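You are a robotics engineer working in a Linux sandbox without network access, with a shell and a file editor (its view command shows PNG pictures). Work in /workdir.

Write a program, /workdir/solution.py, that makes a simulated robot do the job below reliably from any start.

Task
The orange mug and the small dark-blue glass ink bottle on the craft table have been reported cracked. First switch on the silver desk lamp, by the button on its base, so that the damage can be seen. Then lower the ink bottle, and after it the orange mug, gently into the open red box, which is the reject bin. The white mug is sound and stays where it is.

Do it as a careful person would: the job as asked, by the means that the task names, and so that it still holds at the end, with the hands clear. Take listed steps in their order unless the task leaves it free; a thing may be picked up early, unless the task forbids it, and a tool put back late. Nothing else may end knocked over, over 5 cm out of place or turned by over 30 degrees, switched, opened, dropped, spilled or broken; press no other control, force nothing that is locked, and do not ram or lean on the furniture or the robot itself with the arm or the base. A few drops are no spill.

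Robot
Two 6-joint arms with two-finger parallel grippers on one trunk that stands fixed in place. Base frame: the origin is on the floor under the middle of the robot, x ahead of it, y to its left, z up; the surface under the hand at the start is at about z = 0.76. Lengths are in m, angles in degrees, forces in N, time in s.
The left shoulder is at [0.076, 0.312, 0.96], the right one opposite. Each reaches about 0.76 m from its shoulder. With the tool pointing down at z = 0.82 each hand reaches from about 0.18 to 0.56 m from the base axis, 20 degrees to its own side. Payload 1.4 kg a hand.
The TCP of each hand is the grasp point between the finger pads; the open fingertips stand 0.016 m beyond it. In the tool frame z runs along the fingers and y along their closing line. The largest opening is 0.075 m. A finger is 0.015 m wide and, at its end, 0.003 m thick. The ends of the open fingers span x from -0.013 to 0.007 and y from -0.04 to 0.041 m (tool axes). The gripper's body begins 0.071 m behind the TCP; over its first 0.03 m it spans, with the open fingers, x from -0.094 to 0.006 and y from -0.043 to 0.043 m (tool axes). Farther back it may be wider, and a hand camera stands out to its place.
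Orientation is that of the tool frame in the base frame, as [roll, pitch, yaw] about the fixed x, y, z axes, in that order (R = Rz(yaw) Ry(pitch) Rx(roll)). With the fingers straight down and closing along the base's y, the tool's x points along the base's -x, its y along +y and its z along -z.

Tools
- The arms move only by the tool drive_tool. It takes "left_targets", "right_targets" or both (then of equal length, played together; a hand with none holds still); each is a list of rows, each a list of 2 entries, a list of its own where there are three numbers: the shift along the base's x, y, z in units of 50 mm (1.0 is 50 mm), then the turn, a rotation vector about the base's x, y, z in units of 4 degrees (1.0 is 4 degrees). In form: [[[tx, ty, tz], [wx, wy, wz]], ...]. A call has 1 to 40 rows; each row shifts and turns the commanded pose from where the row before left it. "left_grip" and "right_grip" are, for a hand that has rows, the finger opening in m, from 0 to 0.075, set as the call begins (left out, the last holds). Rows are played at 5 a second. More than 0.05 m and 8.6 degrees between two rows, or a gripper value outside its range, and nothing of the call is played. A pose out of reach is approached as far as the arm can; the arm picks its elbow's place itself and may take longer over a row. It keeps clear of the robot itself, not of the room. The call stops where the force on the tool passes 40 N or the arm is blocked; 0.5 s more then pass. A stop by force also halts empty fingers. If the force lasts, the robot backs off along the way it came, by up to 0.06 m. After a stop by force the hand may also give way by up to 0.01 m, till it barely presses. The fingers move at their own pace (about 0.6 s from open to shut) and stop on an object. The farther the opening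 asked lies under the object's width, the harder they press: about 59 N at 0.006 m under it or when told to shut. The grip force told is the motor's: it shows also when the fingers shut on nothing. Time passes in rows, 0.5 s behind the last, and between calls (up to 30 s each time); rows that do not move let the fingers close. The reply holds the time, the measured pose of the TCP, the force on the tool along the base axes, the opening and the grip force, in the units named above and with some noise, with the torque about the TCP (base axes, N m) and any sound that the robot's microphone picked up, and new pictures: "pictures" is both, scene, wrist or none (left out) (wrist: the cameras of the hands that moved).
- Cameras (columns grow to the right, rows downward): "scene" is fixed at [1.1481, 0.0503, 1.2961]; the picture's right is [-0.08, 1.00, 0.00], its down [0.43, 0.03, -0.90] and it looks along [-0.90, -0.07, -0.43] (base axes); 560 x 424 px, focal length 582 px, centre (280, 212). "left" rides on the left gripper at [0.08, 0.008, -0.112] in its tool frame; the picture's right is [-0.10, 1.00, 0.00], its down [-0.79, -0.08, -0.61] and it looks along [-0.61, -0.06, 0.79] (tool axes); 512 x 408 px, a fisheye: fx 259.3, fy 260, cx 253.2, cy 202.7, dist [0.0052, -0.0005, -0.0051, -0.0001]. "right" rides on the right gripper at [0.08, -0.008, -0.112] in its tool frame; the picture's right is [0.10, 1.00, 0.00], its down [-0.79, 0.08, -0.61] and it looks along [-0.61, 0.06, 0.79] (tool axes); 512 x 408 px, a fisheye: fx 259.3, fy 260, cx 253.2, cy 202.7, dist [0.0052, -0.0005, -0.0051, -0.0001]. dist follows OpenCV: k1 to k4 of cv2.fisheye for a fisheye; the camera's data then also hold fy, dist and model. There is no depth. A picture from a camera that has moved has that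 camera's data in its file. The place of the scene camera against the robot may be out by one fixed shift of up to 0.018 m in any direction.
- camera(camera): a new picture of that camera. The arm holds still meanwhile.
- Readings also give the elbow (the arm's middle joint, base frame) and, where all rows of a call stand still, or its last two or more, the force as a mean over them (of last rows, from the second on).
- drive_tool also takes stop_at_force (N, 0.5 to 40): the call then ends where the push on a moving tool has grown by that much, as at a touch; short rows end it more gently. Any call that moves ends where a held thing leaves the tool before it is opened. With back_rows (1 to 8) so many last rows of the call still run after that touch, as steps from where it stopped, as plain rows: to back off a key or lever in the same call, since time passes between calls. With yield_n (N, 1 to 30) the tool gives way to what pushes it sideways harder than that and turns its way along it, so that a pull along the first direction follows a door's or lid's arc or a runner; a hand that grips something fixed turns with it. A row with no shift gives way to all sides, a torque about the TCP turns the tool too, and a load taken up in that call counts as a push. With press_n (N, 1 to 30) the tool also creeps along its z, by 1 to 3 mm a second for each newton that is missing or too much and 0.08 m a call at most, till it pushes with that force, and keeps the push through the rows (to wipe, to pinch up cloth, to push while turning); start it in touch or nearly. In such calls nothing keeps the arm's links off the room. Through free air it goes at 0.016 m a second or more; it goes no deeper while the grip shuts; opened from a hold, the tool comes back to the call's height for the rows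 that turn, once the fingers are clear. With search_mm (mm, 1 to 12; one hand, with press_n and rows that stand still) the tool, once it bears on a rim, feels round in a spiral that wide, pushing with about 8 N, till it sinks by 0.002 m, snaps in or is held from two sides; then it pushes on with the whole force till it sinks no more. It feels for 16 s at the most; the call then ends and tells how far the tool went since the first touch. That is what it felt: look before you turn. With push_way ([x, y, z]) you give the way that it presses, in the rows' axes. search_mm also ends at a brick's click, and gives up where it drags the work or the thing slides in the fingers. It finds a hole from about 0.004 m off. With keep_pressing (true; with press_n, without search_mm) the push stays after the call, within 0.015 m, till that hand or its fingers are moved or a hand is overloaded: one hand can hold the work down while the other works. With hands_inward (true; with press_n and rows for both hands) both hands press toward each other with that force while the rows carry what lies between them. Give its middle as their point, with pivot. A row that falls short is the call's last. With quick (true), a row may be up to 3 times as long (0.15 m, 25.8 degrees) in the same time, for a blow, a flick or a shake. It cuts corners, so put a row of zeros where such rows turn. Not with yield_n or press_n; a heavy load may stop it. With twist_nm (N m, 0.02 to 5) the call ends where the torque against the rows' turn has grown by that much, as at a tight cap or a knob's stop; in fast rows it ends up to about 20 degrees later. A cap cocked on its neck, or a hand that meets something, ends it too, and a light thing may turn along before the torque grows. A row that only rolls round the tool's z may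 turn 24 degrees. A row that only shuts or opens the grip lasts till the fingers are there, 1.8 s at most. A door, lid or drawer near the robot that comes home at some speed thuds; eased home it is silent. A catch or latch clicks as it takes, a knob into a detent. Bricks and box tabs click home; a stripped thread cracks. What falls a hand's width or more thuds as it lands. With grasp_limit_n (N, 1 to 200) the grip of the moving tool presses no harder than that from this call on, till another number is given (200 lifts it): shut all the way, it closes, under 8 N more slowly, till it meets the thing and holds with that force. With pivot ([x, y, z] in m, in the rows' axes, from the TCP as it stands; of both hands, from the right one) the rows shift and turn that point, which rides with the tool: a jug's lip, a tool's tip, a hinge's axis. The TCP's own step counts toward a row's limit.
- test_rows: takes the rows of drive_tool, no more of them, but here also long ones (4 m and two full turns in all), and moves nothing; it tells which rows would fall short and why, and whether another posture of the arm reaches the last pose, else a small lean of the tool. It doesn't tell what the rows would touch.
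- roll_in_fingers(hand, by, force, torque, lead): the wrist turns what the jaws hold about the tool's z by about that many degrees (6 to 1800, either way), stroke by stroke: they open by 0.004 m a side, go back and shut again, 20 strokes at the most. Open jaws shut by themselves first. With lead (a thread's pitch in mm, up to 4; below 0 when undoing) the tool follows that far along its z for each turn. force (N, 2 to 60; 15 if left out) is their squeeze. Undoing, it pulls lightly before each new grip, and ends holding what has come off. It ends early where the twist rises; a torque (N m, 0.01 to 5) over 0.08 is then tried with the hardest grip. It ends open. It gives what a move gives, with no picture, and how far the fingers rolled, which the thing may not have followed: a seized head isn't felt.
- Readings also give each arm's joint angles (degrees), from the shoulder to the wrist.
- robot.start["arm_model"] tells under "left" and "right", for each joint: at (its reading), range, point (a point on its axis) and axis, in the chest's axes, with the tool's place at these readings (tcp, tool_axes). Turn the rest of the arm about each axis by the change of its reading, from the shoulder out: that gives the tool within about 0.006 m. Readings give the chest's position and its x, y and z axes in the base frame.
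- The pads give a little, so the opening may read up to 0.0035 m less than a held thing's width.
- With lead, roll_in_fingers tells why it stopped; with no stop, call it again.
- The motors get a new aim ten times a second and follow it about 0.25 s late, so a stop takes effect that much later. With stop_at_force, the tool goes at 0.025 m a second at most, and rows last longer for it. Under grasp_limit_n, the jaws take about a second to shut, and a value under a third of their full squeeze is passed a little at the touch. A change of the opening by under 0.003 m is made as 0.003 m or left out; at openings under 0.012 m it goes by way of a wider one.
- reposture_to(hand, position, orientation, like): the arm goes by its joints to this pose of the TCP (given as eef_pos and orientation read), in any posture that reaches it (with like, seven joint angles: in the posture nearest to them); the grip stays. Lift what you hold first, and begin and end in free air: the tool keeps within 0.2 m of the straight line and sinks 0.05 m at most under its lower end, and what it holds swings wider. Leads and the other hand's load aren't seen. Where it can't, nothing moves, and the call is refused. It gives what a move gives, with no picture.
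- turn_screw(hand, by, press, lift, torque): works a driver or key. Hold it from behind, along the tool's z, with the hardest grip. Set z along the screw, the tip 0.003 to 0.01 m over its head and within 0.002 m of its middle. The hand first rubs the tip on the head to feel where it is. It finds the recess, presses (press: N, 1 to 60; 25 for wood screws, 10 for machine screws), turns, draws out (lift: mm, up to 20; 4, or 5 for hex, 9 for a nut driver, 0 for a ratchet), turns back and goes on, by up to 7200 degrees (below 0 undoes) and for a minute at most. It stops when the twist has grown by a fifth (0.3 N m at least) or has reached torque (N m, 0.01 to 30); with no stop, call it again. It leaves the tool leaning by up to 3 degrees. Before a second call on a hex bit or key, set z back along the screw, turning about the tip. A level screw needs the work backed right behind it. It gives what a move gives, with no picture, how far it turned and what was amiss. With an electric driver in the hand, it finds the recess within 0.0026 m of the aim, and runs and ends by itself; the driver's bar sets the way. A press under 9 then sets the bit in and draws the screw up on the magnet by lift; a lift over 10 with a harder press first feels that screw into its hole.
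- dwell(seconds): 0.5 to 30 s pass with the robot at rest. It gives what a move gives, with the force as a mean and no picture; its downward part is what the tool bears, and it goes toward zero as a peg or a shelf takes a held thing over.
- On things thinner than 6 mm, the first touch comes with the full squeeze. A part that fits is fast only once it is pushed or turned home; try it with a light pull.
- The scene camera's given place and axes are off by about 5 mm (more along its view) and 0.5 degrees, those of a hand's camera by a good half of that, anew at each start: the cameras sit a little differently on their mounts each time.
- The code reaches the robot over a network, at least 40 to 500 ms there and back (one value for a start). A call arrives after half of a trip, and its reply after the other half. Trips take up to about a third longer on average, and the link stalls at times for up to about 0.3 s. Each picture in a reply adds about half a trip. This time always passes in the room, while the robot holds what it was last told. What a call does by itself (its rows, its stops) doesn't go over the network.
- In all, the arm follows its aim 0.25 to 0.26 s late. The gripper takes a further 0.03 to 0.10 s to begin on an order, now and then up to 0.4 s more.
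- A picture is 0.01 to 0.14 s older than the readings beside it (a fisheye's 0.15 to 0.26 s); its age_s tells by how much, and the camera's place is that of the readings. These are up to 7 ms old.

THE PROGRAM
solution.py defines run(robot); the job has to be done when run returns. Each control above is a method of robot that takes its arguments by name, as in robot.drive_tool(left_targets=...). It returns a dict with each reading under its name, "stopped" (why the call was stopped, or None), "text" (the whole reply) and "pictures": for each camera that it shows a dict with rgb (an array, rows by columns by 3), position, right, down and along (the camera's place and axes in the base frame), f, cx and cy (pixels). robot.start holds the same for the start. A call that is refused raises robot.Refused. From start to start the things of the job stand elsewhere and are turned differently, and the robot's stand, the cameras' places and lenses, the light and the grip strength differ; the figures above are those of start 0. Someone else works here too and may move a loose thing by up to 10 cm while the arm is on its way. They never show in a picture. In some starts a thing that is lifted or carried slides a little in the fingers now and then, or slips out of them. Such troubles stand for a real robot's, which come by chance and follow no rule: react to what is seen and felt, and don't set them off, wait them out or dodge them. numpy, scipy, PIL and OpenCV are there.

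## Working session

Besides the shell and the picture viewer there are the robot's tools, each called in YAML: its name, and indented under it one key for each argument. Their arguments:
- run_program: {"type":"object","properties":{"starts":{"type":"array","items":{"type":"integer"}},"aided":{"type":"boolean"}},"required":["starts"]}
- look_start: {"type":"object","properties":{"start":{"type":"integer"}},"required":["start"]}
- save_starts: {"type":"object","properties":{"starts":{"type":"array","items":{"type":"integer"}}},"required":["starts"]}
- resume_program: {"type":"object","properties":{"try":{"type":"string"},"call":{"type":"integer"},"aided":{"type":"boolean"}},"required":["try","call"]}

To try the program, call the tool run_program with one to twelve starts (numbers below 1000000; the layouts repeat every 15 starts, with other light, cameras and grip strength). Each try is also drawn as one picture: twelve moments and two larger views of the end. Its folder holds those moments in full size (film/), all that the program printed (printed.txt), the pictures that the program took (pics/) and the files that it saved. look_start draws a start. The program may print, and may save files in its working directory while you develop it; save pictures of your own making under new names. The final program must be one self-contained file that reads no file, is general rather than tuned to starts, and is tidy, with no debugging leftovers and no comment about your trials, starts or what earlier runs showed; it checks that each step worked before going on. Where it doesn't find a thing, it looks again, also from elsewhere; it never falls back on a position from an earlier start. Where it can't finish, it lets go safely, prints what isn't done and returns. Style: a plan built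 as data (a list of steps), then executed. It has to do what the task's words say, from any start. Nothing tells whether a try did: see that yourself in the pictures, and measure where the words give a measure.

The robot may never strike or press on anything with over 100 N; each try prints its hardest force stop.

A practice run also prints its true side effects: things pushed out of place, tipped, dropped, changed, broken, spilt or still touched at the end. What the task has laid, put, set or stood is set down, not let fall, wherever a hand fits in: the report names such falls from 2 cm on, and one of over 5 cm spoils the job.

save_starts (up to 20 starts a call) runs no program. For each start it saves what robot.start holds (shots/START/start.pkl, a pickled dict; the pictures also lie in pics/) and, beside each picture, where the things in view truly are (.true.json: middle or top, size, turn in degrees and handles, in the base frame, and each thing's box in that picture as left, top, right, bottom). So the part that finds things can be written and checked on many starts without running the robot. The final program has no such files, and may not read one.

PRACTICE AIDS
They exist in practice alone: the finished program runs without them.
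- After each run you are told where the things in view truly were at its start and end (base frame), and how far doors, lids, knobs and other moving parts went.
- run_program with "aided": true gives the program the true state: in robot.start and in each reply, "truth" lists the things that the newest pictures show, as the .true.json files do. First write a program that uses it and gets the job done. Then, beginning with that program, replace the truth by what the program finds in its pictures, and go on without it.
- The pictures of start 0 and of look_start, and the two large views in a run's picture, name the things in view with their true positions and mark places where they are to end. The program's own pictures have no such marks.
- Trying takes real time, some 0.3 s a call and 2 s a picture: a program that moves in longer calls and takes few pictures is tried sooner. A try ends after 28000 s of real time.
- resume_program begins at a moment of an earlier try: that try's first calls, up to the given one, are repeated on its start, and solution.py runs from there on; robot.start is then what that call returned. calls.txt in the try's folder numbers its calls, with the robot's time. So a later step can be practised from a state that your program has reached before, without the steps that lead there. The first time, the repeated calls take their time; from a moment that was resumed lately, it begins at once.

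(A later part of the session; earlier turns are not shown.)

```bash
        arm, scene = self.left, self.scene
        self.rise(arm)
        for force in (12, 20, 28, 34, 38, 38):
            goal = self.home_in(arm, "lamp", lambda: choose_press(scene, arm),
                                [(0.12, 0.1, 0.025), (0.06, 0.02, 0.01), (0.025, 0.0, 0.003)], 0.0)
            over = arm.pose
            dim = self.lamp_glow(arm)
            arm.settle(goal.shifted(0.008 * UP), 0.0015, stop_at_force=14)
            arm.touch(0.02 + force * 0.002, force)
            arm.glide(over)
            lit = self.lamp_glow(arm)
            print("glow", dim, lit)
            if lit > min(1.15 * dim, (dim + 255) / 2):
                self.park_left()
                return
        raise Trouble("the lamp stays dark")

    def park_left(self):
        arm = self.left
        self.rise(arm)
        position = arm.pivots[0] * [1, 1, 0] + [0.2, 0.1, 0.98]
        self.travel(arm, Pose(tool_axes(15 * DEG, 20 * DEG), position))

    def take(self, name):
        arm, scene, grip = self.right, self.scene, GRIPS[name]
        stages = [(grip.hover + 0.045, 0.04, 0.025), (grip.hover, 0.0, 0.005)]
        goal = self.home_in(arm, name, lambda: choose_grasp(scene, arm, name), stages, grip.opening)
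        relative = scene.pose(name).origin - goal.origin
        for _ in range(4):
            arm.settle(goal, 0.0025, stop_at_force=12)
            if name not in scene.look(arm):
                raise Trouble(f"the {name} is not between the fingers")
            goal = Pose(goal.axes, scene.pose(name).origin - relative)
            off = goal.origin - arm.pose.origin
            if np.linalg.norm(off) < 0.005:
                break
            if np.linalg.norm(off[:2]) > 0.012:
                raise Trouble(f"the {name} has moved")
        else:
            raise Trouble(f"the fingers do not get round the {name}")
        arm.grip(0.0, grasp_limit_n=grip.force)
        if not grip.least_gap < arm.gap < grip.most_gap:
            arm.grip(grip.opening)
            raise Trouble(f"the fingers did not close on the {name}")
        self.taken_from = arm.pose
        arm.held, arm.hold = name, arm.pose.inverse() @ scene.pose(name)
        scene.known.discard(name)
        scene.loosen(arm.side, [0.5 * DEG] * 3 + [0.003] * 3)
        self.rise(arm, arm.pose.origin[2] + BOX_HEIGHT + 0.03)
        if name not in scene.look(arm):
            print("hold not seen")

    def foot_height(self):
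        """How far the load's lowest point is above the table."""
        arm = self.right
        return (arm.pose @ arm.hold).points(load_balls(arm.held)[:, :3])[:, 2].min() - TABLE

    def set_down(self, level):
        """Lower the load until it is felt to stand at this height, then let go and rise."""
        arm = self.right
        for force in (4, 6, 9):
            arm.touch(self.foot_height() - level + 0.018, force)
            if self.foot_height() < level + 0.005:
                break
        if self.foot_height() > level + 0.012:
            raise Trouble(f"something is in the way of the {arm.held}")
        name, gap, pose = arm.held, release_gap(arm), arm.pose @ arm.hold
        arm.held = None
        arm.grip(gap)
        self.scene.restart(name, np.r_[pose.origin[:2], bearing(pose.axes[:, 0])], 0.01)
        self.rise(arm)

    def lower_into_box(self):
        arm, scene = self.right, self.scene
        stages = [(BOX_HEIGHT + 0.04, 0.03, 0.025), (BOX_HEIGHT + 0.015, 0.0, 0.005)]
        goal = self.home_in(arm, "box", lambda: choose_spot(scene, arm), stages, None)
        box = scene.pose("box")
        arm.settle(goal.shifted(0.018 * UP), 0.004, stop_at_force=10)
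        if "box" in scene.look(arm, follow=False) and np.linalg.norm(scene.pose("box").origin - box.origin) > 0.012:
            raise Trouble("the box has moved")
        self.set_down(BOX_WALL)

    def inspect_box(self, *names):
        """Look into the box from above; true if these things are seen in it."""
        arm, scene = self.right, self.scene
        missing = set(names)
        for turned, back in ((0, 0.04), (40, 0.0), (-40, 0.0), (0, -0.04)):
            middle = scene.pose("box").origin
            heading = arm.outward(middle)
            position = middle + 0.22 * UP - back * yawed(heading)[:, 0]
            self.rise(arm)
            self.travel(arm, Pose(tool_axes(heading + turned * DEG, 12 * DEG), position), grip=OPEN)
            missing -= scene.look(arm)
            if not missing:
                return all(scene.in_box(name) for name in names)
        return False

    def put_in_box(self, name):
        if self.right.held != name:
            self.take(name)
        self.lower_into_box()
        if not self.inspect_box(name):
            raise Trouble(f"the {name} is not seen in the box")

    def clear_hands(self):
        self.lookout(0)

    def recover(self, names):
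        """After trouble: get clear and look at the things anew."""
        for arm in (self.left, self.right):
            self.rise(arm, ABOVE_THINGS + 0.05 * bool(arm.held))
        self.seek(*(set(names) - {self.right.held}))

    def let_go(self):
        arm = self.right
        if arm.held:
            self.travel(arm, self.taken_from.shifted(0.1 * UP))
            arm.glide(self.taken_from.shifted(0.02 * UP), stop_at_force=8)
            self.set_down(self.foot_height() - 0.02)


Step = namedtuple("Step", "task action arguments needs")
PLAN = [
    Step("find the things on the table", Job.survey, (), ()),
    Step("switch on the desk lamp", Job.switch_on_lamp, (), ("lamp",)),
    Step("lower the ink bottle into the red box", Job.put_in_box, ("bottle",), ("bottle", "box")),
    Step("lower the orange mug into the red box", Job.put_in_box, ("mug",), ("mug", "box")),
    Step("take the hands clear", Job.clear_hands, (), ()),
]
TRIES = 5


def run(robot):
    job = Job(robot)
    for number, step in enumerate(PLAN):
        for attempt in range(TRIES):
            try:
                if attempt:
                    job.recover(step.needs)
                step.action(job, *step.arguments)
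                print("Done:", step.task)
                break
            except (Trouble, robot.Refused) as trouble:
                print(f"Trouble ({step.task}): {trouble}")
        else:
            job.let_go()
            print("Not done:", "; ".join(s.task for s in PLAN[number:]))
            return
E
cat > src/z_debug.py <<'E'


# ---- debug hooks (development only)
import copy, pickle, time
_DBG = dict(truth={}, looks=[], n=0)
def _true_places():
    T = _DBG["truth"]; P = {}
    for n, k in (("box", "open gift box"), ("mug", "gift mug"), ("bottle", "blue ink bottle")):
        if k in T:
            t = T[k]; a = t["yaw"] * DEG; c = np.array(t["centre"])
            if n == "mug": c = c - 0.0195 * np.array([np.cos(a), np.sin(a), 0])
            P[n] = np.r_[c[:2], a, c[2] - {"box": .04, "mug": .045, "bottle": .034}[n], t["tilt"]]
    if "desk lamp switch" in T and "desk lamp" in T:
        a = T["desk lamp"]["yaw"] * DEG + np.arctan2(-0.03, 0.047); b = np.array(T["desk lamp switch"]["centre"])
        P["lamp"] = np.r_[(b - yawed(a) @ BUTTON)[:2], a, TABLE, 0]
    return P
class _Robot:
    def __init__(s, r):
        s.r, s.start, s.Refused = r, r.start, r.Refused; s.note(r.start)
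    def note(s, rep):
        for t in rep.get("truth") or []: _DBG["truth"][t["name"]] = t
    def camera(s, **k):
        rep = s.r.camera(**k); _DBG["n"] += 1; s.note(rep); _DBG["pic"] = rep["pictures"][k["camera"]]; return rep
    def drive_tool(s, **k):
        rep = s.r.drive_tool(**k); _DBG["n"] += 1; s.note(rep); _DBG["rep"] = rep; return rep
_drive, _look, _run, _best = Arm.drive, Scene.look, run, best_pose
def _d(self, aims, grip=None, pause=2, **o):
    import sys
    who = [sys._getframe(i).f_code.co_name for i in (1, 2, 3)]; goal = sys._getframe(1).f_locals.get("goal"); stop = "?"
    try:
        stop = _drive(self, aims, grip, pause, **o); return stop
    finally:
        r = _DBG["rep"]; heard = [l for l in r["text"].split("\n") if l.startswith("heard")]
        off = "" if goal is None else "off %s" % ((self.pose.origin - goal.origin) * 1000).round(1)
        print(f"#{_DBG['n']} t={r['clock']} {self.side[0]} {'<'.join(who)} at {self.pose.origin.round(3)} {off} gap {self.gap} F {r[self.side + '_force']} q3 {self.joints[2] / DEG:.0f}",
              "foot %.1f" % ((((self.pose @ self.hold).points(load_balls(self.held)[:, :3])[:, 2].min()) - TABLE) * 1000) if self.held else "", (r["stopped"] or stop or "")[:75], *heard)
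def _l(self, arm, **k):
    snap = copy.deepcopy(self.__dict__), {a: copy.deepcopy(b) for a, b in arm.__dict__.items() if a != "robot"}
    t0 = time.process_time(); seen = _look(self, arm, **k); P = _true_places(); out = []
    for n in sorted(seen):
        if n == arm.held:
            p = arm.pose @ arm.hold; e = p.origin - (P[n][[0, 1, 3]] if n in P else 0)
            out.append(f"HELD {n} {(e * 1000).round(0)} tilt {np.arccos(min(1, p.axes[2, 2])) / DEG:.0f}/{P[n][4] if n in P else ''} in tool {(arm.hold.origin * 1000).round(0)}")
        elif n in P:
            e = self.place(n) - P[n][:3]; per = {"box": np.pi / 2, "bottle": 1e-9}.get(n, 2 * np.pi)
            out.append(f"{n}({e[0] * 1000:.0f},{e[1] * 1000:.0f},{((e[2] + per / 2) % per - per / 2) / DEG:.0f})" + (f"TILT{P[n][4]}" if P[n][4] > 3 else ""))
        else: out.append(f"{n}{(self.place(n) * [1000, 1000, 1 / DEG]).round(0)}")
    for n, p in P.items():
        old = _DBG.setdefault("old", {}).get(n)
        if old is not None and n != arm.held and np.linalg.norm(old[:2] - p[:2]) > 0.0025: out.append(f"TRULYMOVED {n} {((p - old)[:2] * 1000).round(0)} {(p - old)[2] / DEG:.0f}deg")
        _DBG["old"][n] = p
    print(f"#{_DBG['n']}   LOOK {arm.side[0]} err {(arm.error[:3] / DEG).round(1)} {(arm.error[3:] * 1000).round(0)}", *out, f"{time.process_time() - t0:.1f}s")
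    pickle.dump(dict(scene=snap[0], arm=snap[1], k=k, pic=_DBG["pic"], truth=P, raw=copy.deepcopy(_DBG["truth"])) if 0 else dict(scene=snap[0], arm={a: (tuple(b) if isinstance(b, Pose) else b) for a, b in snap[1].items()}, k=k, pic={a: b for a, b in _DBG["pic"].items() if a != "rgb"}, truth=P), open(f"look{_DBG['n']:03d}.pkl", "wb"))
    return seen
def best_pose(scene, arm, poses, *a, **k):
    t0 = time.process_time(); p, room = _best(scene, arm, poses, *a, **k)
    print(f"      plan {p.origin.round(3)} heading {bearing(np.cross(p.axes[:, 1], UP)) / DEG:.0f} lean {np.arccos(-p.axes[2, 2]) / DEG:.0f} room {room * 1000:.0f} {time.process_time() - t0:.1f}s"); return p, room
Arm.drive, Scene.look = _d, _l
def run(robot):
    _run(_Robot(robot))
E
cat > build.sh <<'E'
#!/bin/bash
cd /workdir; cat src/[a-f]_*.py > dev/clean.py
if [ "$1" = final ]; then cp dev/clean.py solution.py; else cat dev/clean.py src/z_debug.py > solution.py; fi
python3 -c "import ast;ast.parse(open('solution.py').read())"; wc -l solution.py
E
chmod +x build.sh; ./build.sh
cat > dev/fake.py <<'E'
import sys,pickle,numpy as np
sys.path.insert(0,'/workdir/dev')
from clean import *
class Fake:
    class Refused(Exception): pass
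    def __init__(s,n): s.start=pickle.load(open(f'/workdir/shots/{n}/start.pkl','rb'))
    def camera(s,camera): return {'pictures':{camera:s.start['pictures'][camera]}}
def true_scene(n):
    from common import truth
    T=truth(n); sc=Scene()
    for nm,k in(("box","open gift box"),("mug","gift mug"),("bottle","blue ink bottle")):
        t=T[k]; a=t['yaw']*DEG; c=np.array(t['centre'])
        if nm=='mug': c=c-0.0195*np.array([np.cos(a),np.sin(a),0])
        sc.restart(nm,np.r_[c[:2],a])
    a=T['desk lamp']['yaw']*DEG+np.arctan2(-0.03,0.047); b=np.array(T['desk lamp switch']['centre']); sc.restart('lamp',np.r_[(b-yawed(a)@BUTTON)[:2],a]); return sc
def desc(p): return f"{p.origin.round(3)} h{bearing(np.cross(p.axes[:,1],UP))/DEG:.0f} l{np.arccos(-p.axes[2,2])/DEG:.0f}"
def put(arm,p): arm.joints=arm.solve(p,30)[0]; arm.reading=arm.command=p
E
cat > dev/t_plan.py <<'E'
from fake import *
import time
for n in [0,1,2,3,4,5,6,7,23,9,10,11,12,13,14]:
    f=Fake(n); j=Job(f); sc=true_scene(n); t0=time.time(); out=[]
    p,room=choose_press(sc,j.left); out.append(f"press {desc(p)} {room*1000:.0f} via {len(choose_route(sc,j.left,p.shifted(0.12*UP-0.1*yawed(j.left.outward(p.origin))[:,0])))}")
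    a=j.right; put(a,Pose(tool_axes(.2,.4),np.array([.33,-.08,1.03])))
    for nm in('bottle','mug'):
        p,room=choose_grasp(sc,a,nm); put(a,p); out.append(f"{nm} h{desc(p).split(' h')[1]} q3={a.joints[2]/DEG:.0f} {room*1000:.0f}")
        a.held,a.hold,a.gap=nm,p.inverse()@sc.pose(nm),{'bottle':.051,'mug':.011}[nm]; sc.known.discard(nm)
        p,room=choose_spot(sc,a); put(a,p); q=p@a.hold; out.append(f"-> h{desc(p).split(' h')[1]} {(sc.pose('box').inverse().point(q.origin)[:2]*1000).round(0)} {room*1000:.0f}")
        sc.restart(nm,np.r_[q.origin[:2],bearing(q.axes[:,0])]); a.held=None
    print(n,' | '.join(out),f'{time.time()-t0:.1f}s')
E
python3 dev/t_plan.py
cat > dev/t_first.py <<'E'
from fake import *
import time
for n in [0,1,2,3,4,5,6,7,23,9,10,11,12,13,14]:
    f=Fake(n); j=Job(f); ts=true_scene(n)
    for a in(j.right,j.left):
        sc=Scene(); t0=time.time(); a.calibrate_mount(); seen=sc.look(a)
        print(n,a.side,(a.error[:3]/DEG).round(1),[f"{k}{((sc.place(k)-ts.place(k))[:2]*1000).round(0)}" for k in sorted(seen)],f'{time.time()-t0:.1f}s')
E
python3 dev/t_first.py
```

```text
[-0.17831408  1.5376065  -0.83306406] [1.57827938 1.93314838 2.99738228]
1182 solution.py
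0 press [0.448 0.232 0.8  ] h-41 l40 21 via 1 | bottle h-4 l14 q3=56 20 | -> h-7 l14 [35. -7.] 19 | mug h34 l36 q3=55 17 | -> h-7 l36 [-35. -35.] 11 0.8s
1 press [0.397 0.181 0.8  ] h-37 l40 22 via 1 | bottle h36 l14 q3=90 20 | -> h-4 l14 [35. -7.] 19 | mug h40 l20 q3=50 18 | -> h-34 l20 [-35. -35.] 11 0.8s
2 press [0.347 0.132 0.8  ] h-39 l40 22 via 2 | bottle h16 l14 q3=112 20 | -> h37 l14 [ 14. -42.] 13 | mug h34 l20 q3=85 18 | -> h7 l20 [-28.  28.] 17 1.4s
3 press [0.398 0.232 0.8  ] h-41 l40 21 via 2 | bottle h52 l10 q3=69 28 | -> h3 l10 [-35.   7.] 17 | mug h34 l20 q3=62 29 | -> h23 l20 [35. -7.] 11 1.4s
4 press [0.448 0.232 0.8  ] h-41 l40 21 via 1 | bottle h36 l14 q3=60 20 | -> h43 l14 [-35.   7.] 19 | mug h30 l36 q3=49 14 | -> h3 l36 [35. 35.] 11 0.8s
5 press [0.347 0.132 0.8  ] h-39 l40 22 via 2 | bottle h96 l14 q3=110 20 | -> h93 l14 [  7. -35.] 19 | mug h34 l20 q3=85 18 | -> h23 l20 [-28.  35.] 11 1.4s
6 press [0.447 0.131 0.8  ] h-33 l40 20 via 1 | bottle h34 l14 q3=89 21 | -> h22 l14 [ 7. 35.] 19 | mug h29 l24 q3=54 18 | -> h-18 l24 [ 35. -35.] 11 0.9s
7 press [0.497 0.181 0.8  ] h-37 l40 22 via 1 | bottle h34 l14 q3=57 21 | -> h55 l14 [35. -7.] 19 | mug h24 l40 q3=51 13 | -> h15 l40 [-35. -28.] 11 0.8s
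23 press [0.397 0.233 0.8  ] h-41 l40 22 via 1 | bottle h82 l10 q3=69 20 | -> h27 l10 [ 42. -14.] 14 | mug h40 l28 q3=52 17 | -> h-3 l28 [-28. -28.] 12 0.8s
9 press [0.397 0.181 0.8  ] h-37 l40 22 via 2 | bottle h36 l14 q3=90 20 | -> h-21 l14 [-35.   7.] 19 | mug h40 l20 q3=50 18 | -> h-51 l20 [35. 35.] 11 1.4s
10 press [0.398 0.232 0.8  ] h-41 l40 21 via 1 | bottle h32 l14 q3=76 21 | -> h-10 l14 [-35.   7.] 19 | mug h40 l28 q3=52 17 | -> h-40 l28 [35. 28.] 11 0.8s
11 press [0.397 0.132 0.8  ] h-39 l40 22 via 1 | bottle h0 l14 q3=100 20 | -> h15 l14 [ 7. 35.] 19 | mug h19 l20 q3=83 19 | -> h-5 l20 [ 35. -35.] 11 0.8s
12 press [0.448 0.232 0.8  ] h-41 l40 21 via 1 | bottle h6 l30 q3=83 21 | -> h55 l30 [35.  7.] 17 | mug h44 l24 q3=56 20 | -> h15 l24 [-35.  21.] 11 0.8s
13 press [0.397 0.181 0.8  ] h-37 l40 22 via 2 | bottle h-4 l10 q3=84 11 | -> h-9 l10 [ -7. -35.] 17 | mug h34 l20 q3=72 18 | -> h71 l20 [35. 21.] 10 1.4s
14 press [0.397 0.132 0.8  ] h-39 l40 22 via 1 | bottle h90 l14 q3=99 20 | -> h22 l14 [ 7. 35.] 19 | mug h34 l20 q3=67 18 | -> h-8 l20 [ 35. -35.] 11 0.8s
0 right [ 0.9 -2.8  0.3] ['bottle[-0.  1.]', 'box[-0. -1.]', 'mug[-2. -1.]'] 0.5s
0 left [-2.  -3.  -0.8] ['bottle[ 0. -7.]', 'box[ 0. -9.]', 'mug[-2. -6.]'] 0.4s
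1 right [-1.9  1.4  0.2] ['bottle[ -6. -14.]', 'lamp[-17. -29.]'] 0.5s
1 left [1.8 2.8 0.4] ['bottle[-11. -12.]', 'box[-25. -17.]', 'lamp[ -3. -14.]', 'mug[ -9. -18.]'] 0.5s
2 right [-4.4 -0.4  0. ] ['bottle[-3.  5.]', 'box[-4.  3.]', 'lamp[-2.  5.]'] 0.5s
2 left [-2.1 -0.1 -0.2] ['bottle[-8.  0.]', 'box[-10.   1.]', 'mug[-8.  1.]'] 0.5s
3 right [-5.1 -1.4  0.5] ['bottle[8. 2.]', 'box[-6.  1.]', 'lamp[16. -3.]'] 0.7s
3 left [-1.9  0.3  0.3] ['bottle[35.  5.]', 'box[58. -1.]', 'lamp[11. 14.]', 'mug[39. 19.]'] 0.4s
4 right [ 0.  -0.2 -0.1] ['bottle[18.  3.]', 'box[ 7. -2.]', 'mug[21. -1.]'] 0.5s
4 left [1.  1.9 0.5] ['bottle[36.  7.]', 'box[51.  9.]'] 0.3s
5 right [-4.   1.5 -0.1] ['bottle[-14.   6.]', 'box[-4.  5.]', 'lamp[-24.  12.]'] 0.4s
5 left [0. 0. 0.] [] 0.4s
6 right [ 0.4 -3.6  0. ] ['box[ 7. -9.]', 'lamp[ 9. -7.]'] 0.3s
6 left [-0.4 -0.5  0. ] ['bottle[-13.  -9.]', 'box[-21. -13.]', 'lamp[-17. -10.]', 'mug[-11. -14.]'] 0.5s
7 right [-1.8 -0.3  0. ] ['box[-3. -3.]'] 0.4s
7 left [-0.4  0.4  0.1] ['bottle[ 6. -3.]', 'box[ 6. -4.]', 'lamp[-6.  1.]', 'mug[ 9. -4.]'] 0.4s
23 right [ 1.  -0.1 -0.1] ['box[-22.  32.]', 'mug[ 3. 31.]'] 0.8s
23 left [-4.3  2.  -0.1] ['bottle[11. 11.]', 'box[13. 11.]', 'mug[13. 11.]'] 0.5s
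9 right [-1.   0.9  0. ] ['bottle[-7.  9.]', 'box[ 7. 11.]', 'lamp[-15.  15.]'] 0.4s
9 left [-1.1 -1.1 -0.1] ['bottle[-13. -10.]', 'box[-19. -13.]', 'lamp[-10.  -6.]', 'mug[-12. -11.]'] 0.5s
10 right [-0.5 -0.5  0. ] ['box[8. 3.]', 'mug[21. -4.]'] 0.5s
10 left [-1.4 -0.9 -0.4] ['bottle[ 9. -6.]', 'box[ 14. -10.]', 'lamp[-5. -2.]', 'mug[ 6. -1.]'] 0.6s
11 right [-3.2 -1.6 -0.1] ['bottle[-10.  -2.]', 'box[-5. -2.]', 'lamp[-24.  -8.]'] 0.4s
11 left [ 0.1 -1.3  0. ] ['bottle[-20.  -5.]', 'box[-33. -14.]', 'mug[-22. -11.]'] 0.5s
12 right [ 1.  -1.6  0.1] ['box[  6. -13.]', 'lamp[ 10. -12.]'] 0.6s
12 left [-2.  -0.6 -0.5] ['bottle[-13. -10.]', 'box[-19. -14.]', 'lamp[-20. -10.]', 'mug[-14. -10.]'] 0.4s
13 right [-3.2  0.2  0.2] ['box[-1.  3.]', 'lamp[-2.  5.]'] 0.4s
13 left [-2.   0.6 -0.3] ['bottle[ 1. -3.]', 'box[ 2. -5.]', 'lamp[-11.   1.]', 'mug[1. 0.]'] 0.5s
14 right [ 0.9 -0.7 -0.2] ['bottle[-7. -7.]', 'box[-1. -8.]', 'lamp[-22. -15.]'] 0.3s
14 left [-0.3  2.6  0.1] ['bottle[ 7. -6.]', 'box[-20. -21.]', 'mug[ 7. -4.]'] 0.4s
```

```bash
cd /workdir && cat build.sh && wc -l src/* && cat src/a_geometry.py src/b_view.py
```

```text
#!/bin/bash
cd /workdir; cat src/[a-f]_*.py > dev/clean.py
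if [ "$1" = final ]; then cp dev/clean.py solution.py; else cat dev/clean.py src/z_debug.py > solution.py; fi
python3 -c "import ast;ast.parse(open('solution.py').read())"; wc -l solution.py
  123 src/a_geometry.py
  212 src/b_view.py
  148 src/c_arm.py
  205 src/d_scene.py
  182 src/e_plan.py
  252 src/f_job.py
   60 src/z_debug.py
 1182 total
"""Switch the desk lamp on, then lower the ink bottle and the orange mug into the red box.

The left hand presses the lamp's button and the right hand carries. Things are found by fitting
their shapes to the hand cameras' pictures; the same fit tells how far each hand truly is from its
readings. Poses are chosen for reach and clearance, and each step is checked before the next.
Lengths are in metres, angles in radians.
"""
from collections import namedtuple

import cv2
import numpy as np
from scipy.ndimage import map_coordinates
from scipy.spatial.transform import Rotation

DEG = np.pi / 180
UP = np.array([0.0, 0.0, 1.0])
TABLE = 0.76
OPEN = 0.075

BOX_HALF, BOX_HEIGHT, BOX_WALL = 0.085, 0.08, 0.004
MUG_RADIUS, MUG_HEIGHT, MUG_WALL = 0.035, 0.09, 0.005
BOTTLE_RADIUS, BOTTLE_HEIGHT = 0.0255, 0.07
BUTTON = np.array([0.056, 0.0, 0.025])  # middle of its top; the lamp's x points to the button
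FINGERTIP = np.array([0.004, 0.0, 0.016])  # the corner that leads when the tool leans


class Trouble(Exception):
    """A step cannot be carried on as begun."""


# ---------------------------------------------------------------- geometry

class Pose(namedtuple("Pose", "axes origin")):
    """A rigid pose, or an array of them."""

    def __matmul__(self, other):
        return Pose(self.axes @ other.axes, self.point(other.origin))

    def point(self, local):
        return (self.axes @ np.asarray(local, float)[..., None])[..., 0] + self.origin

    def points(self, local):
        return local @ np.swapaxes(self.axes, -1, -2) + self.origin[..., None, :]

    def inverse(self):
        back = np.swapaxes(self.axes, -1, -2)
        return Pose(back, -(back @ self.origin[..., None])[..., 0])

    def shifted(self, shift):
        return Pose(self.axes, self.origin + shift)

    def moved(self, step):
        """Turned about its origin by step[:3] and shifted by step[3:]."""
        return Pose(turn(step[:3]) @ self.axes, self.origin + step[3:])

    def step_to(self, other):
        angle = Rotation.from_matrix(other.axes @ self.axes.T).as_rotvec()
        return np.r_[angle, other.origin - self.origin]

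    def pick(self, index):
        return Pose(self.axes[index], self.origin[index])


def turn(vector):
    return Rotation.from_rotvec(vector).as_matrix()


def yawed(angle):
    return turn(np.multiply.outer(angle, UP))


def unit(vectors):
    return vectors / (np.linalg.norm(vectors, axis=-1, keepdims=True) + 1e-12)


def bearing(vector):
    return np.arctan2(vector[..., 1], vector[..., 0])


def tool_axes(heading, lean):
    """Fingers down, leaning toward the heading, with a level closing line."""
    return yawed(heading) @ turn(np.multiply.outer(lean, [0, -1, 0])) @ np.diag([-1.0, 1.0, -1.0])


def grid(*ranges):
    return np.stack(np.meshgrid(*ranges, indexing="ij"), -1).reshape(-1, len(ranges))


def lathe(*rings, sides=32):
    """Points on level circles, each given as (radius, height)."""
    a = np.arange(sides) * 2 * np.pi / sides
    return np.vstack([np.c_[r * np.cos(a), r * np.sin(a), np.full(sides, z)] for r, z in rings])


def rod(start, end, radius):
    ball = radius * lathe((0.5, -0.87), (0.87, -0.5), (1, 0), (0.87, 0.5), (0.5, 0.87), sides=12)
    return np.vstack([ball + start, ball + end])


def finger(side, gap, levels, across=2):
    """Points round a finger's cross-sections at the given tool z."""
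    far = np.interp(levels, [-0.055, -0.04, -0.02, 0.016], [-0.096, -0.064, -0.04, -0.008])
    thick = np.interp(levels, [-0.06, -0.03, 0.0, 0.016], [0.027, 0.015, 0.0055, 0.0023])
    face = gap / 2 + 0.0005
    return np.vstack([grid(np.linspace(x, 0.0068, across), [side * face, side * (face + t)], [z])
                      for x, t, z in zip(far, thick, levels)])


# Each thing is a stack of convex parts, lowest first, with the colour class that marks them.
HANDLE = np.array([[0.035, 0, 0.025], [0.0575, 0, 0.025], [0.067, 0, 0.036],
                   [0.067, 0, 0.064], [0.0575, 0, 0.075], [0.035, 0, 0.075]])
SHAPES = {
    "box": [("red", grid([-BOX_HALF, BOX_HALF], [-BOX_HALF, BOX_HALF], [0, BOX_HEIGHT]))],
    "mug": [("orange", rod(a, b, 0.0055)) for a, b in zip(HANDLE, HANDLE[1:])]
    + [("orange", lathe((0.0305, 0), (0.0333, 0.003), (MUG_RADIUS, 0.089), (0.034, MUG_HEIGHT)))],
    "bottle": [("dark", lathe((0.023, 0), (BOTTLE_RADIUS, 0.002), (BOTTLE_RADIUS, 0.008))),
               (None, lathe((BOTTLE_RADIUS, 0.008), (BOTTLE_RADIUS, 0.04))),
               ("dark", lathe((BOTTLE_RADIUS, 0.04), (BOTTLE_RADIUS, 0.042), (0.0135, 0.055))),
               ("dark", lathe((0.0155, 0.055), (0.0155, BOTTLE_HEIGHT)))],
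    "lamp": [("metal", lathe((0.0775, 0.018), sides=64)),
             ("spot", lathe((0.0075, -0.0065), (0.0075, 0)) + BUTTON),
             (None, lathe((0.017, 0.025), (0.02, 0.07)))],
}


# ---------------------------------------------------------------- one picture

def disc(radius):
    return cv2.getStructuringElement(cv2.MORPH_ELLIPSE, (2 * radius + 1, 2 * radius + 1))


def sample(image, pixels):
    return map_coordinates(image, [pixels[..., 1], pixels[..., 0]], order=1)


def camera_pose(picture):
    axes = np.array([picture["right"], picture["down"], picture["along"]], float).T
    return Pose(Rotation.from_matrix(axes).as_matrix(), np.array(picture["position"], float))


class View:
    """A hand camera's picture. All points and poses here are in the camera's frame."""

    def __init__(self, picture, tool, gap):
        self.focal = np.array([picture["f"], picture.get("fy", picture["f"])])
        self.centre = np.array([picture["cx"], picture["cy"]])
        self.bend = np.r_[np.asarray(picture["dist"])[::-1], 1.0]
        self.rgb = np.asarray(picture["rgb"], np.float32)
        self.size = self.rgb.shape[:2]
        self.blind = self.hand_mask(tool, gap)
        self.classify(camera_pose(picture).inverse())

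    def project(self, points):
        off = np.hypot(points[..., 0], points[..., 1]) + 1e-9
        angle = np.arctan2(off, points[..., 2])
        scale = angle * np.polyval(self.bend, np.minimum(angle, 1.5) ** 2) / off
        return self.centre + self.focal * points[..., :2] * scale[..., None]

    def ray(self, pixel):
        flat = (pixel - self.centre) / self.focal
        angle = bent = np.linalg.norm(flat)
        for _ in range(4):
            angle = bent / np.polyval(self.bend, angle ** 2)
        return np.r_[np.sin(angle) * unit(flat), np.cos(angle)]

    def hand_mask(self, tool, gap):
        """The pixels taken up by the hand or lying outside the lens's circle."""
        parts = [(None, finger(side, gap, levels)) for side in (-1, 1)
                 for levels in ([0.016, 0.0], [0.0, -0.03], [-0.03, -0.07])]
        blind = self.cover(parts, tool, 5)
        v, u = np.indices(self.size)
        blind |= v > self.project(tool.point([-0.09, 0, -0.04]))[1]
        blind |= np.hypot(u - self.centre[0], v - self.centre[1]) > 1.05 * self.focal[0]
        blind[:2] = blind[:, :2] = blind[:, -2:] = True
        return blind

    def classify(self, base):
        """Sort the pixels by colour, with the table top as the white."""
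        spots = self.project(base.points(grid(np.arange(0.2, 0.7, 0.01), np.arange(-0.5, 0.4, 0.01), [TABLE])))
        spots = spots[sample((~self.blind).astype(np.float32), spots) > 0.99].astype(int)
        colours = self.rgb[spots[:, 1], spots[:, 0]] if len(spots) > 30 else self.rgb[~self.blind]
        level = colours.min(axis=1)
        colours = colours[level >= 0.6 * np.percentile(level, 90)]
        warmth = colours[:, 0] / (colours[:, 2] + 1)
        white = np.median(colours[warmth <= np.percentile(warmth, 60)], axis=0)
        self.colour = cv2.GaussianBlur(self.rgb, (0, 0), 0.7) / white.astype(np.float32)
        self.grey = self.colour.mean(axis=2)
        log = np.log(self.colour + 0.03)
        redness, yellowness = log[..., 0] - log[..., 1], log[..., 1] - log[..., 2]
        red = (redness > 0.6) & (yellowness < 0.45 * redness)
        orange = (yellowness > 0.55) & (redness > 0.15) & (redness < 1.1 * yellowness) & ~red
        sheen = (yellowness > 0.27) & (redness > 0.1) & ~red
        orange |= sheen & (cv2.dilate(orange.astype(np.uint8), disc(4)) > 0)
        dark = (self.grey < 0.45) & (redness < 0.35) & (yellowness < 0.3)
        around = cv2.morphologyEx(self.grey, cv2.MORPH_CLOSE, np.ones((33, 33), np.uint8))
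        masks = {"red": red, "orange": orange, "dark": dark, "blue": dark & (yellowness < -0.25),
                 "spot": (self.grey < 0.66 * around) & ~red & ~orange}
        self.masks = {name: mask.astype(np.float32) for name, mask in masks.items()}

    def outline(self, points):
        """Evenly spaced points along the visible outline of a convex part."""
        ahead = unit(points.mean(axis=0))
        depth = points @ ahead
        if depth.min() < 0.005 or ahead[2] < -0.1:
            return np.zeros((0, 3))
        across = unit(np.cross(ahead, [0.01, 1.0, 0.0]))
        flat = points @ np.c_[across, np.cross(ahead, across)] / depth[:, None]
        corners = cv2.convexHull(flat.astype(np.float32), returnPoints=False)[:, 0]
        ring = points[np.r_[corners, corners[0]]]
        run = np.r_[0, np.cumsum(np.linalg.norm(np.diff(unit(ring), axis=0), axis=1))]
        marks = np.linspace(0, run[-1], max(12, int(run[-1] * self.focal[0] / 2.5)), endpoint=False)
        return np.column_stack([np.interp(marks, run, ring[:, k]) for k in range(3)])

    def paint(self, parts, pose):
        """A picture of the parts' numbers (from 1), and each part's outline."""
        numbers = np.zeros(self.size, np.uint8)
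        outlines = [self.outline(pose.points(points)) for _, points in parts]
        from_below = pose.inverse().origin[2] < 0.02
        for k in range(len(parts))[::-1 if from_below else 1]:
            if len(outlines[k]):
                corners = np.round(self.project(outlines[k]) * 16).astype(np.int32)
                cv2.fillPoly(numbers, [corners], k + 1, shift=4)
        return numbers, outlines

    def cover(self, parts, pose, margin=3):
        return cv2.dilate(self.paint(parts, pose)[0], disc(margin)) > 0

    def blobs(self, colour, hidden):
        """Middle, area and bounding size of the patches of a colour class, largest first."""
        mask = (self.masks[colour] * ~hidden).astype(np.uint8)
        _, _, stats, middles = cv2.connectedComponentsWithStats(mask)
        order = np.argsort(-stats[1:, 4]) + 1
        return [(middles[k], stats[k, 4], stats[k, 2:4]) for k in order if stats[k, 4] >= 10]

    def ring_support(self, rings, hidden):
        """How well the picture's edges run along each closed ring of points (up to 1)."""
        pixels = self.project(rings)
        tangents = unit(np.roll(pixels, -1, -2) - np.roll(pixels, 1, -2))
        down, right = (sample(g, pixels) for g in np.gradient(cv2.GaussianBlur(self.grey, (0, 0), 1.0)))
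        across = np.abs(right * tangents[..., 1] - down * tangents[..., 0])
        along = np.abs(right * tangents[..., 0] + down * tangents[..., 1])
        clear = sample((~hidden).astype(np.float32), pixels)
        support = (np.tanh(across / 0.03) - np.tanh(along / 0.03)) * clear
        return support.sum(axis=-1) / np.maximum(clear.sum(axis=-1), 0.7 * clear.shape[-1])

    def match(self, parts, pose, hidden, reach):
        """Slide a shape over the picture: how well it fits at best (up to 1), the pixel shift
        there, and the share of it that is in sight."""
        colour = next(c for c, _ in parts[::-1] if c)
        numbers = self.paint(parts, pose)[0]
        marked = np.array([False] + [c == colour for c, _ in parts])[numbers]
        area = np.count_nonzero(numbers)
        if area < 20:
            return 0.0, np.zeros(2), 0.0
        near = cv2.dilate(numbers, disc(int(np.clip(0.12 * area ** 0.5, 3, 10))))
        x, y, w, h = cv2.boundingRect(near)
        inner = marked[y:y + h, x:x + w].astype(np.float32)
        outer = (near[y:y + h, x:x + w] > 0) - inner

        def overlap(image, template):
            window = np.pad(image, reach)[y:y + h + 2 * reach, x:x + w + 2 * reach]
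            return cv2.matchTemplate(window, template, cv2.TM_CCORR)

        known = (~hidden).astype(np.float32)
        found = self.masks[colour] * known
        in_sight = overlap(known, inner)
        score = overlap(found, inner) / (np.maximum(in_sight, 0.4 * inner.sum()) + overlap(found, outer) + 1)
        row, column = np.unravel_index(score.argmax(), score.shape)
        return score[row, column], np.array([column, row], float) - reach, in_sight[row, column] / (inner.sum() + 1)

    def edges(self, parts, pose, hidden, reach):
        """Pair outline points (in the thing's frame) with the picture's edges beside them.
        Gives points, edge pixels and edge normals, and how many points were tried."""
        numbers, outlines = self.paint(parts, pose)
        numbers = np.pad(numbers, 1)
        colours = np.array([None] + [c for c, _ in parts])
        offsets = np.arange(-reach - 2.5, reach + 2.6, 0.5)
        pairs, tried = [np.zeros((0, 7))], 0

        def number_at(pixels):
            u, v = np.clip(np.round(pixels).astype(int) + 1, 0, np.array(self.size[::-1]) + 1).T
            return numbers[v, u]

        for k, ((colour, _), ring) in enumerate(zip(parts, outlines)):
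            if colour is None or not len(ring):
                continue
            pixels = self.project(ring)
            normals = unit(np.roll(pixels, -1, 0) - np.roll(pixels, 1, 0))[:, ::-1] * [1, -1]
            normals *= np.sign(np.sum(normals * (pixels - pixels.mean(axis=0))))
            keep = (number_at(pixels - 1.5 * normals) == k + 1) & (colours[number_at(pixels + 2.5 * normals)] != colour)
            lines = pixels[:, None] + offsets[:, None] * normals[:, None]
            clear = sample((~hidden).astype(np.float32), lines) > 0.99
            keep &= clear[:, len(offsets) // 2]
            tried += np.count_nonzero(keep)
            profile = np.stack([sample(self.colour[..., c], lines) for c in range(3)], -1)
            slope = np.linalg.norm(profile[:, 6:-4] - profile[:, 4:-6], axis=-1)
            worth = slope * (clear[:, :-10] & clear[:, 10:]) * np.exp(-0.5 * (offsets[5:-5] / reach) ** 2)
            if colour in self.masks:
                inside = sample(self.masks[colour], lines)
                grey = profile.mean(axis=-1)
                brighter = (grey[:, 10:] > 1.4 * grey[:, :-10] + 0.04) & (colour in ("dark", "spot"))
                worth *= inside[:, 1:-9] * np.maximum(1 - inside[:, 10:], brighter)
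            worth[:, 1:-1] *= (slope[:, 1:-1] >= slope[:, :-2]) & (slope[:, 1:-1] >= slope[:, 2:])
            best = worth[:, 1:-1].argmax(axis=1) + 1
            rows = np.arange(len(ring))
            before, peak, after = (slope[rows, best + d] for d in (-1, 0, 1))
            along = offsets[5:-5][best] + 0.25 * (after - before) / np.maximum(2 * peak - before - after, 1e-6)
            keep &= worth[rows, best] > 0.025
            pairs.append(np.c_[pose.inverse().points(ring), pixels + along[:, None] * normals, normals][keep])
        pairs = np.vstack(pairs)
        return pairs[:, :3], pairs[:, 3:5], pairs[:, 5:], tried

    def fit(self, prior, spread, poses_of, shapes, reaches, guess=None):
        """Refine a state and its covariance so that the shapes, placed by poses_of(state), lie on
        the picture's edges. Each shape is (parts, hidden pixels). Also gives the share of each
        outline that was met."""
        state, information = prior if guess is None else guess, np.linalg.inv(spread)
        for reach in reaches:
            pairs = [self.edges(parts, pose, hidden, reach) for (parts, hidden), pose in zip(shapes, poses_of(state))]

            def misses(x):
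                return np.concatenate([np.sum((self.project(pose.points(points)) - pixels) * normals, axis=1)
                                       for (points, pixels, normals, _), pose in zip(pairs, poses_of(x))])

            counts = [len(points) for points, *_ in pairs]
            trust = np.repeat([min(1.0, 30 / max(n, 1)) for n in counts], counts)
            for _ in range(2):
                miss = misses(state)
                slopes = np.column_stack([(misses(state + 1e-5 * e) - miss) / 1e-5 for e in np.eye(len(state))])
                weights = trust / (1 + (3 * miss / reach) ** 2)
                normal = information + slopes.T @ (weights[:, None] * slopes)
                state = state - np.linalg.solve(normal, slopes.T @ (weights * miss) + information @ (state - prior))
            close = np.split(np.abs(misses(state)) < 1.5, np.cumsum(counts)[:-1])
            met = [np.count_nonzero(c) / max(pair[3], 10) for c, pair in zip(close, pairs)]
        return state, np.linalg.inv(normal), met
```

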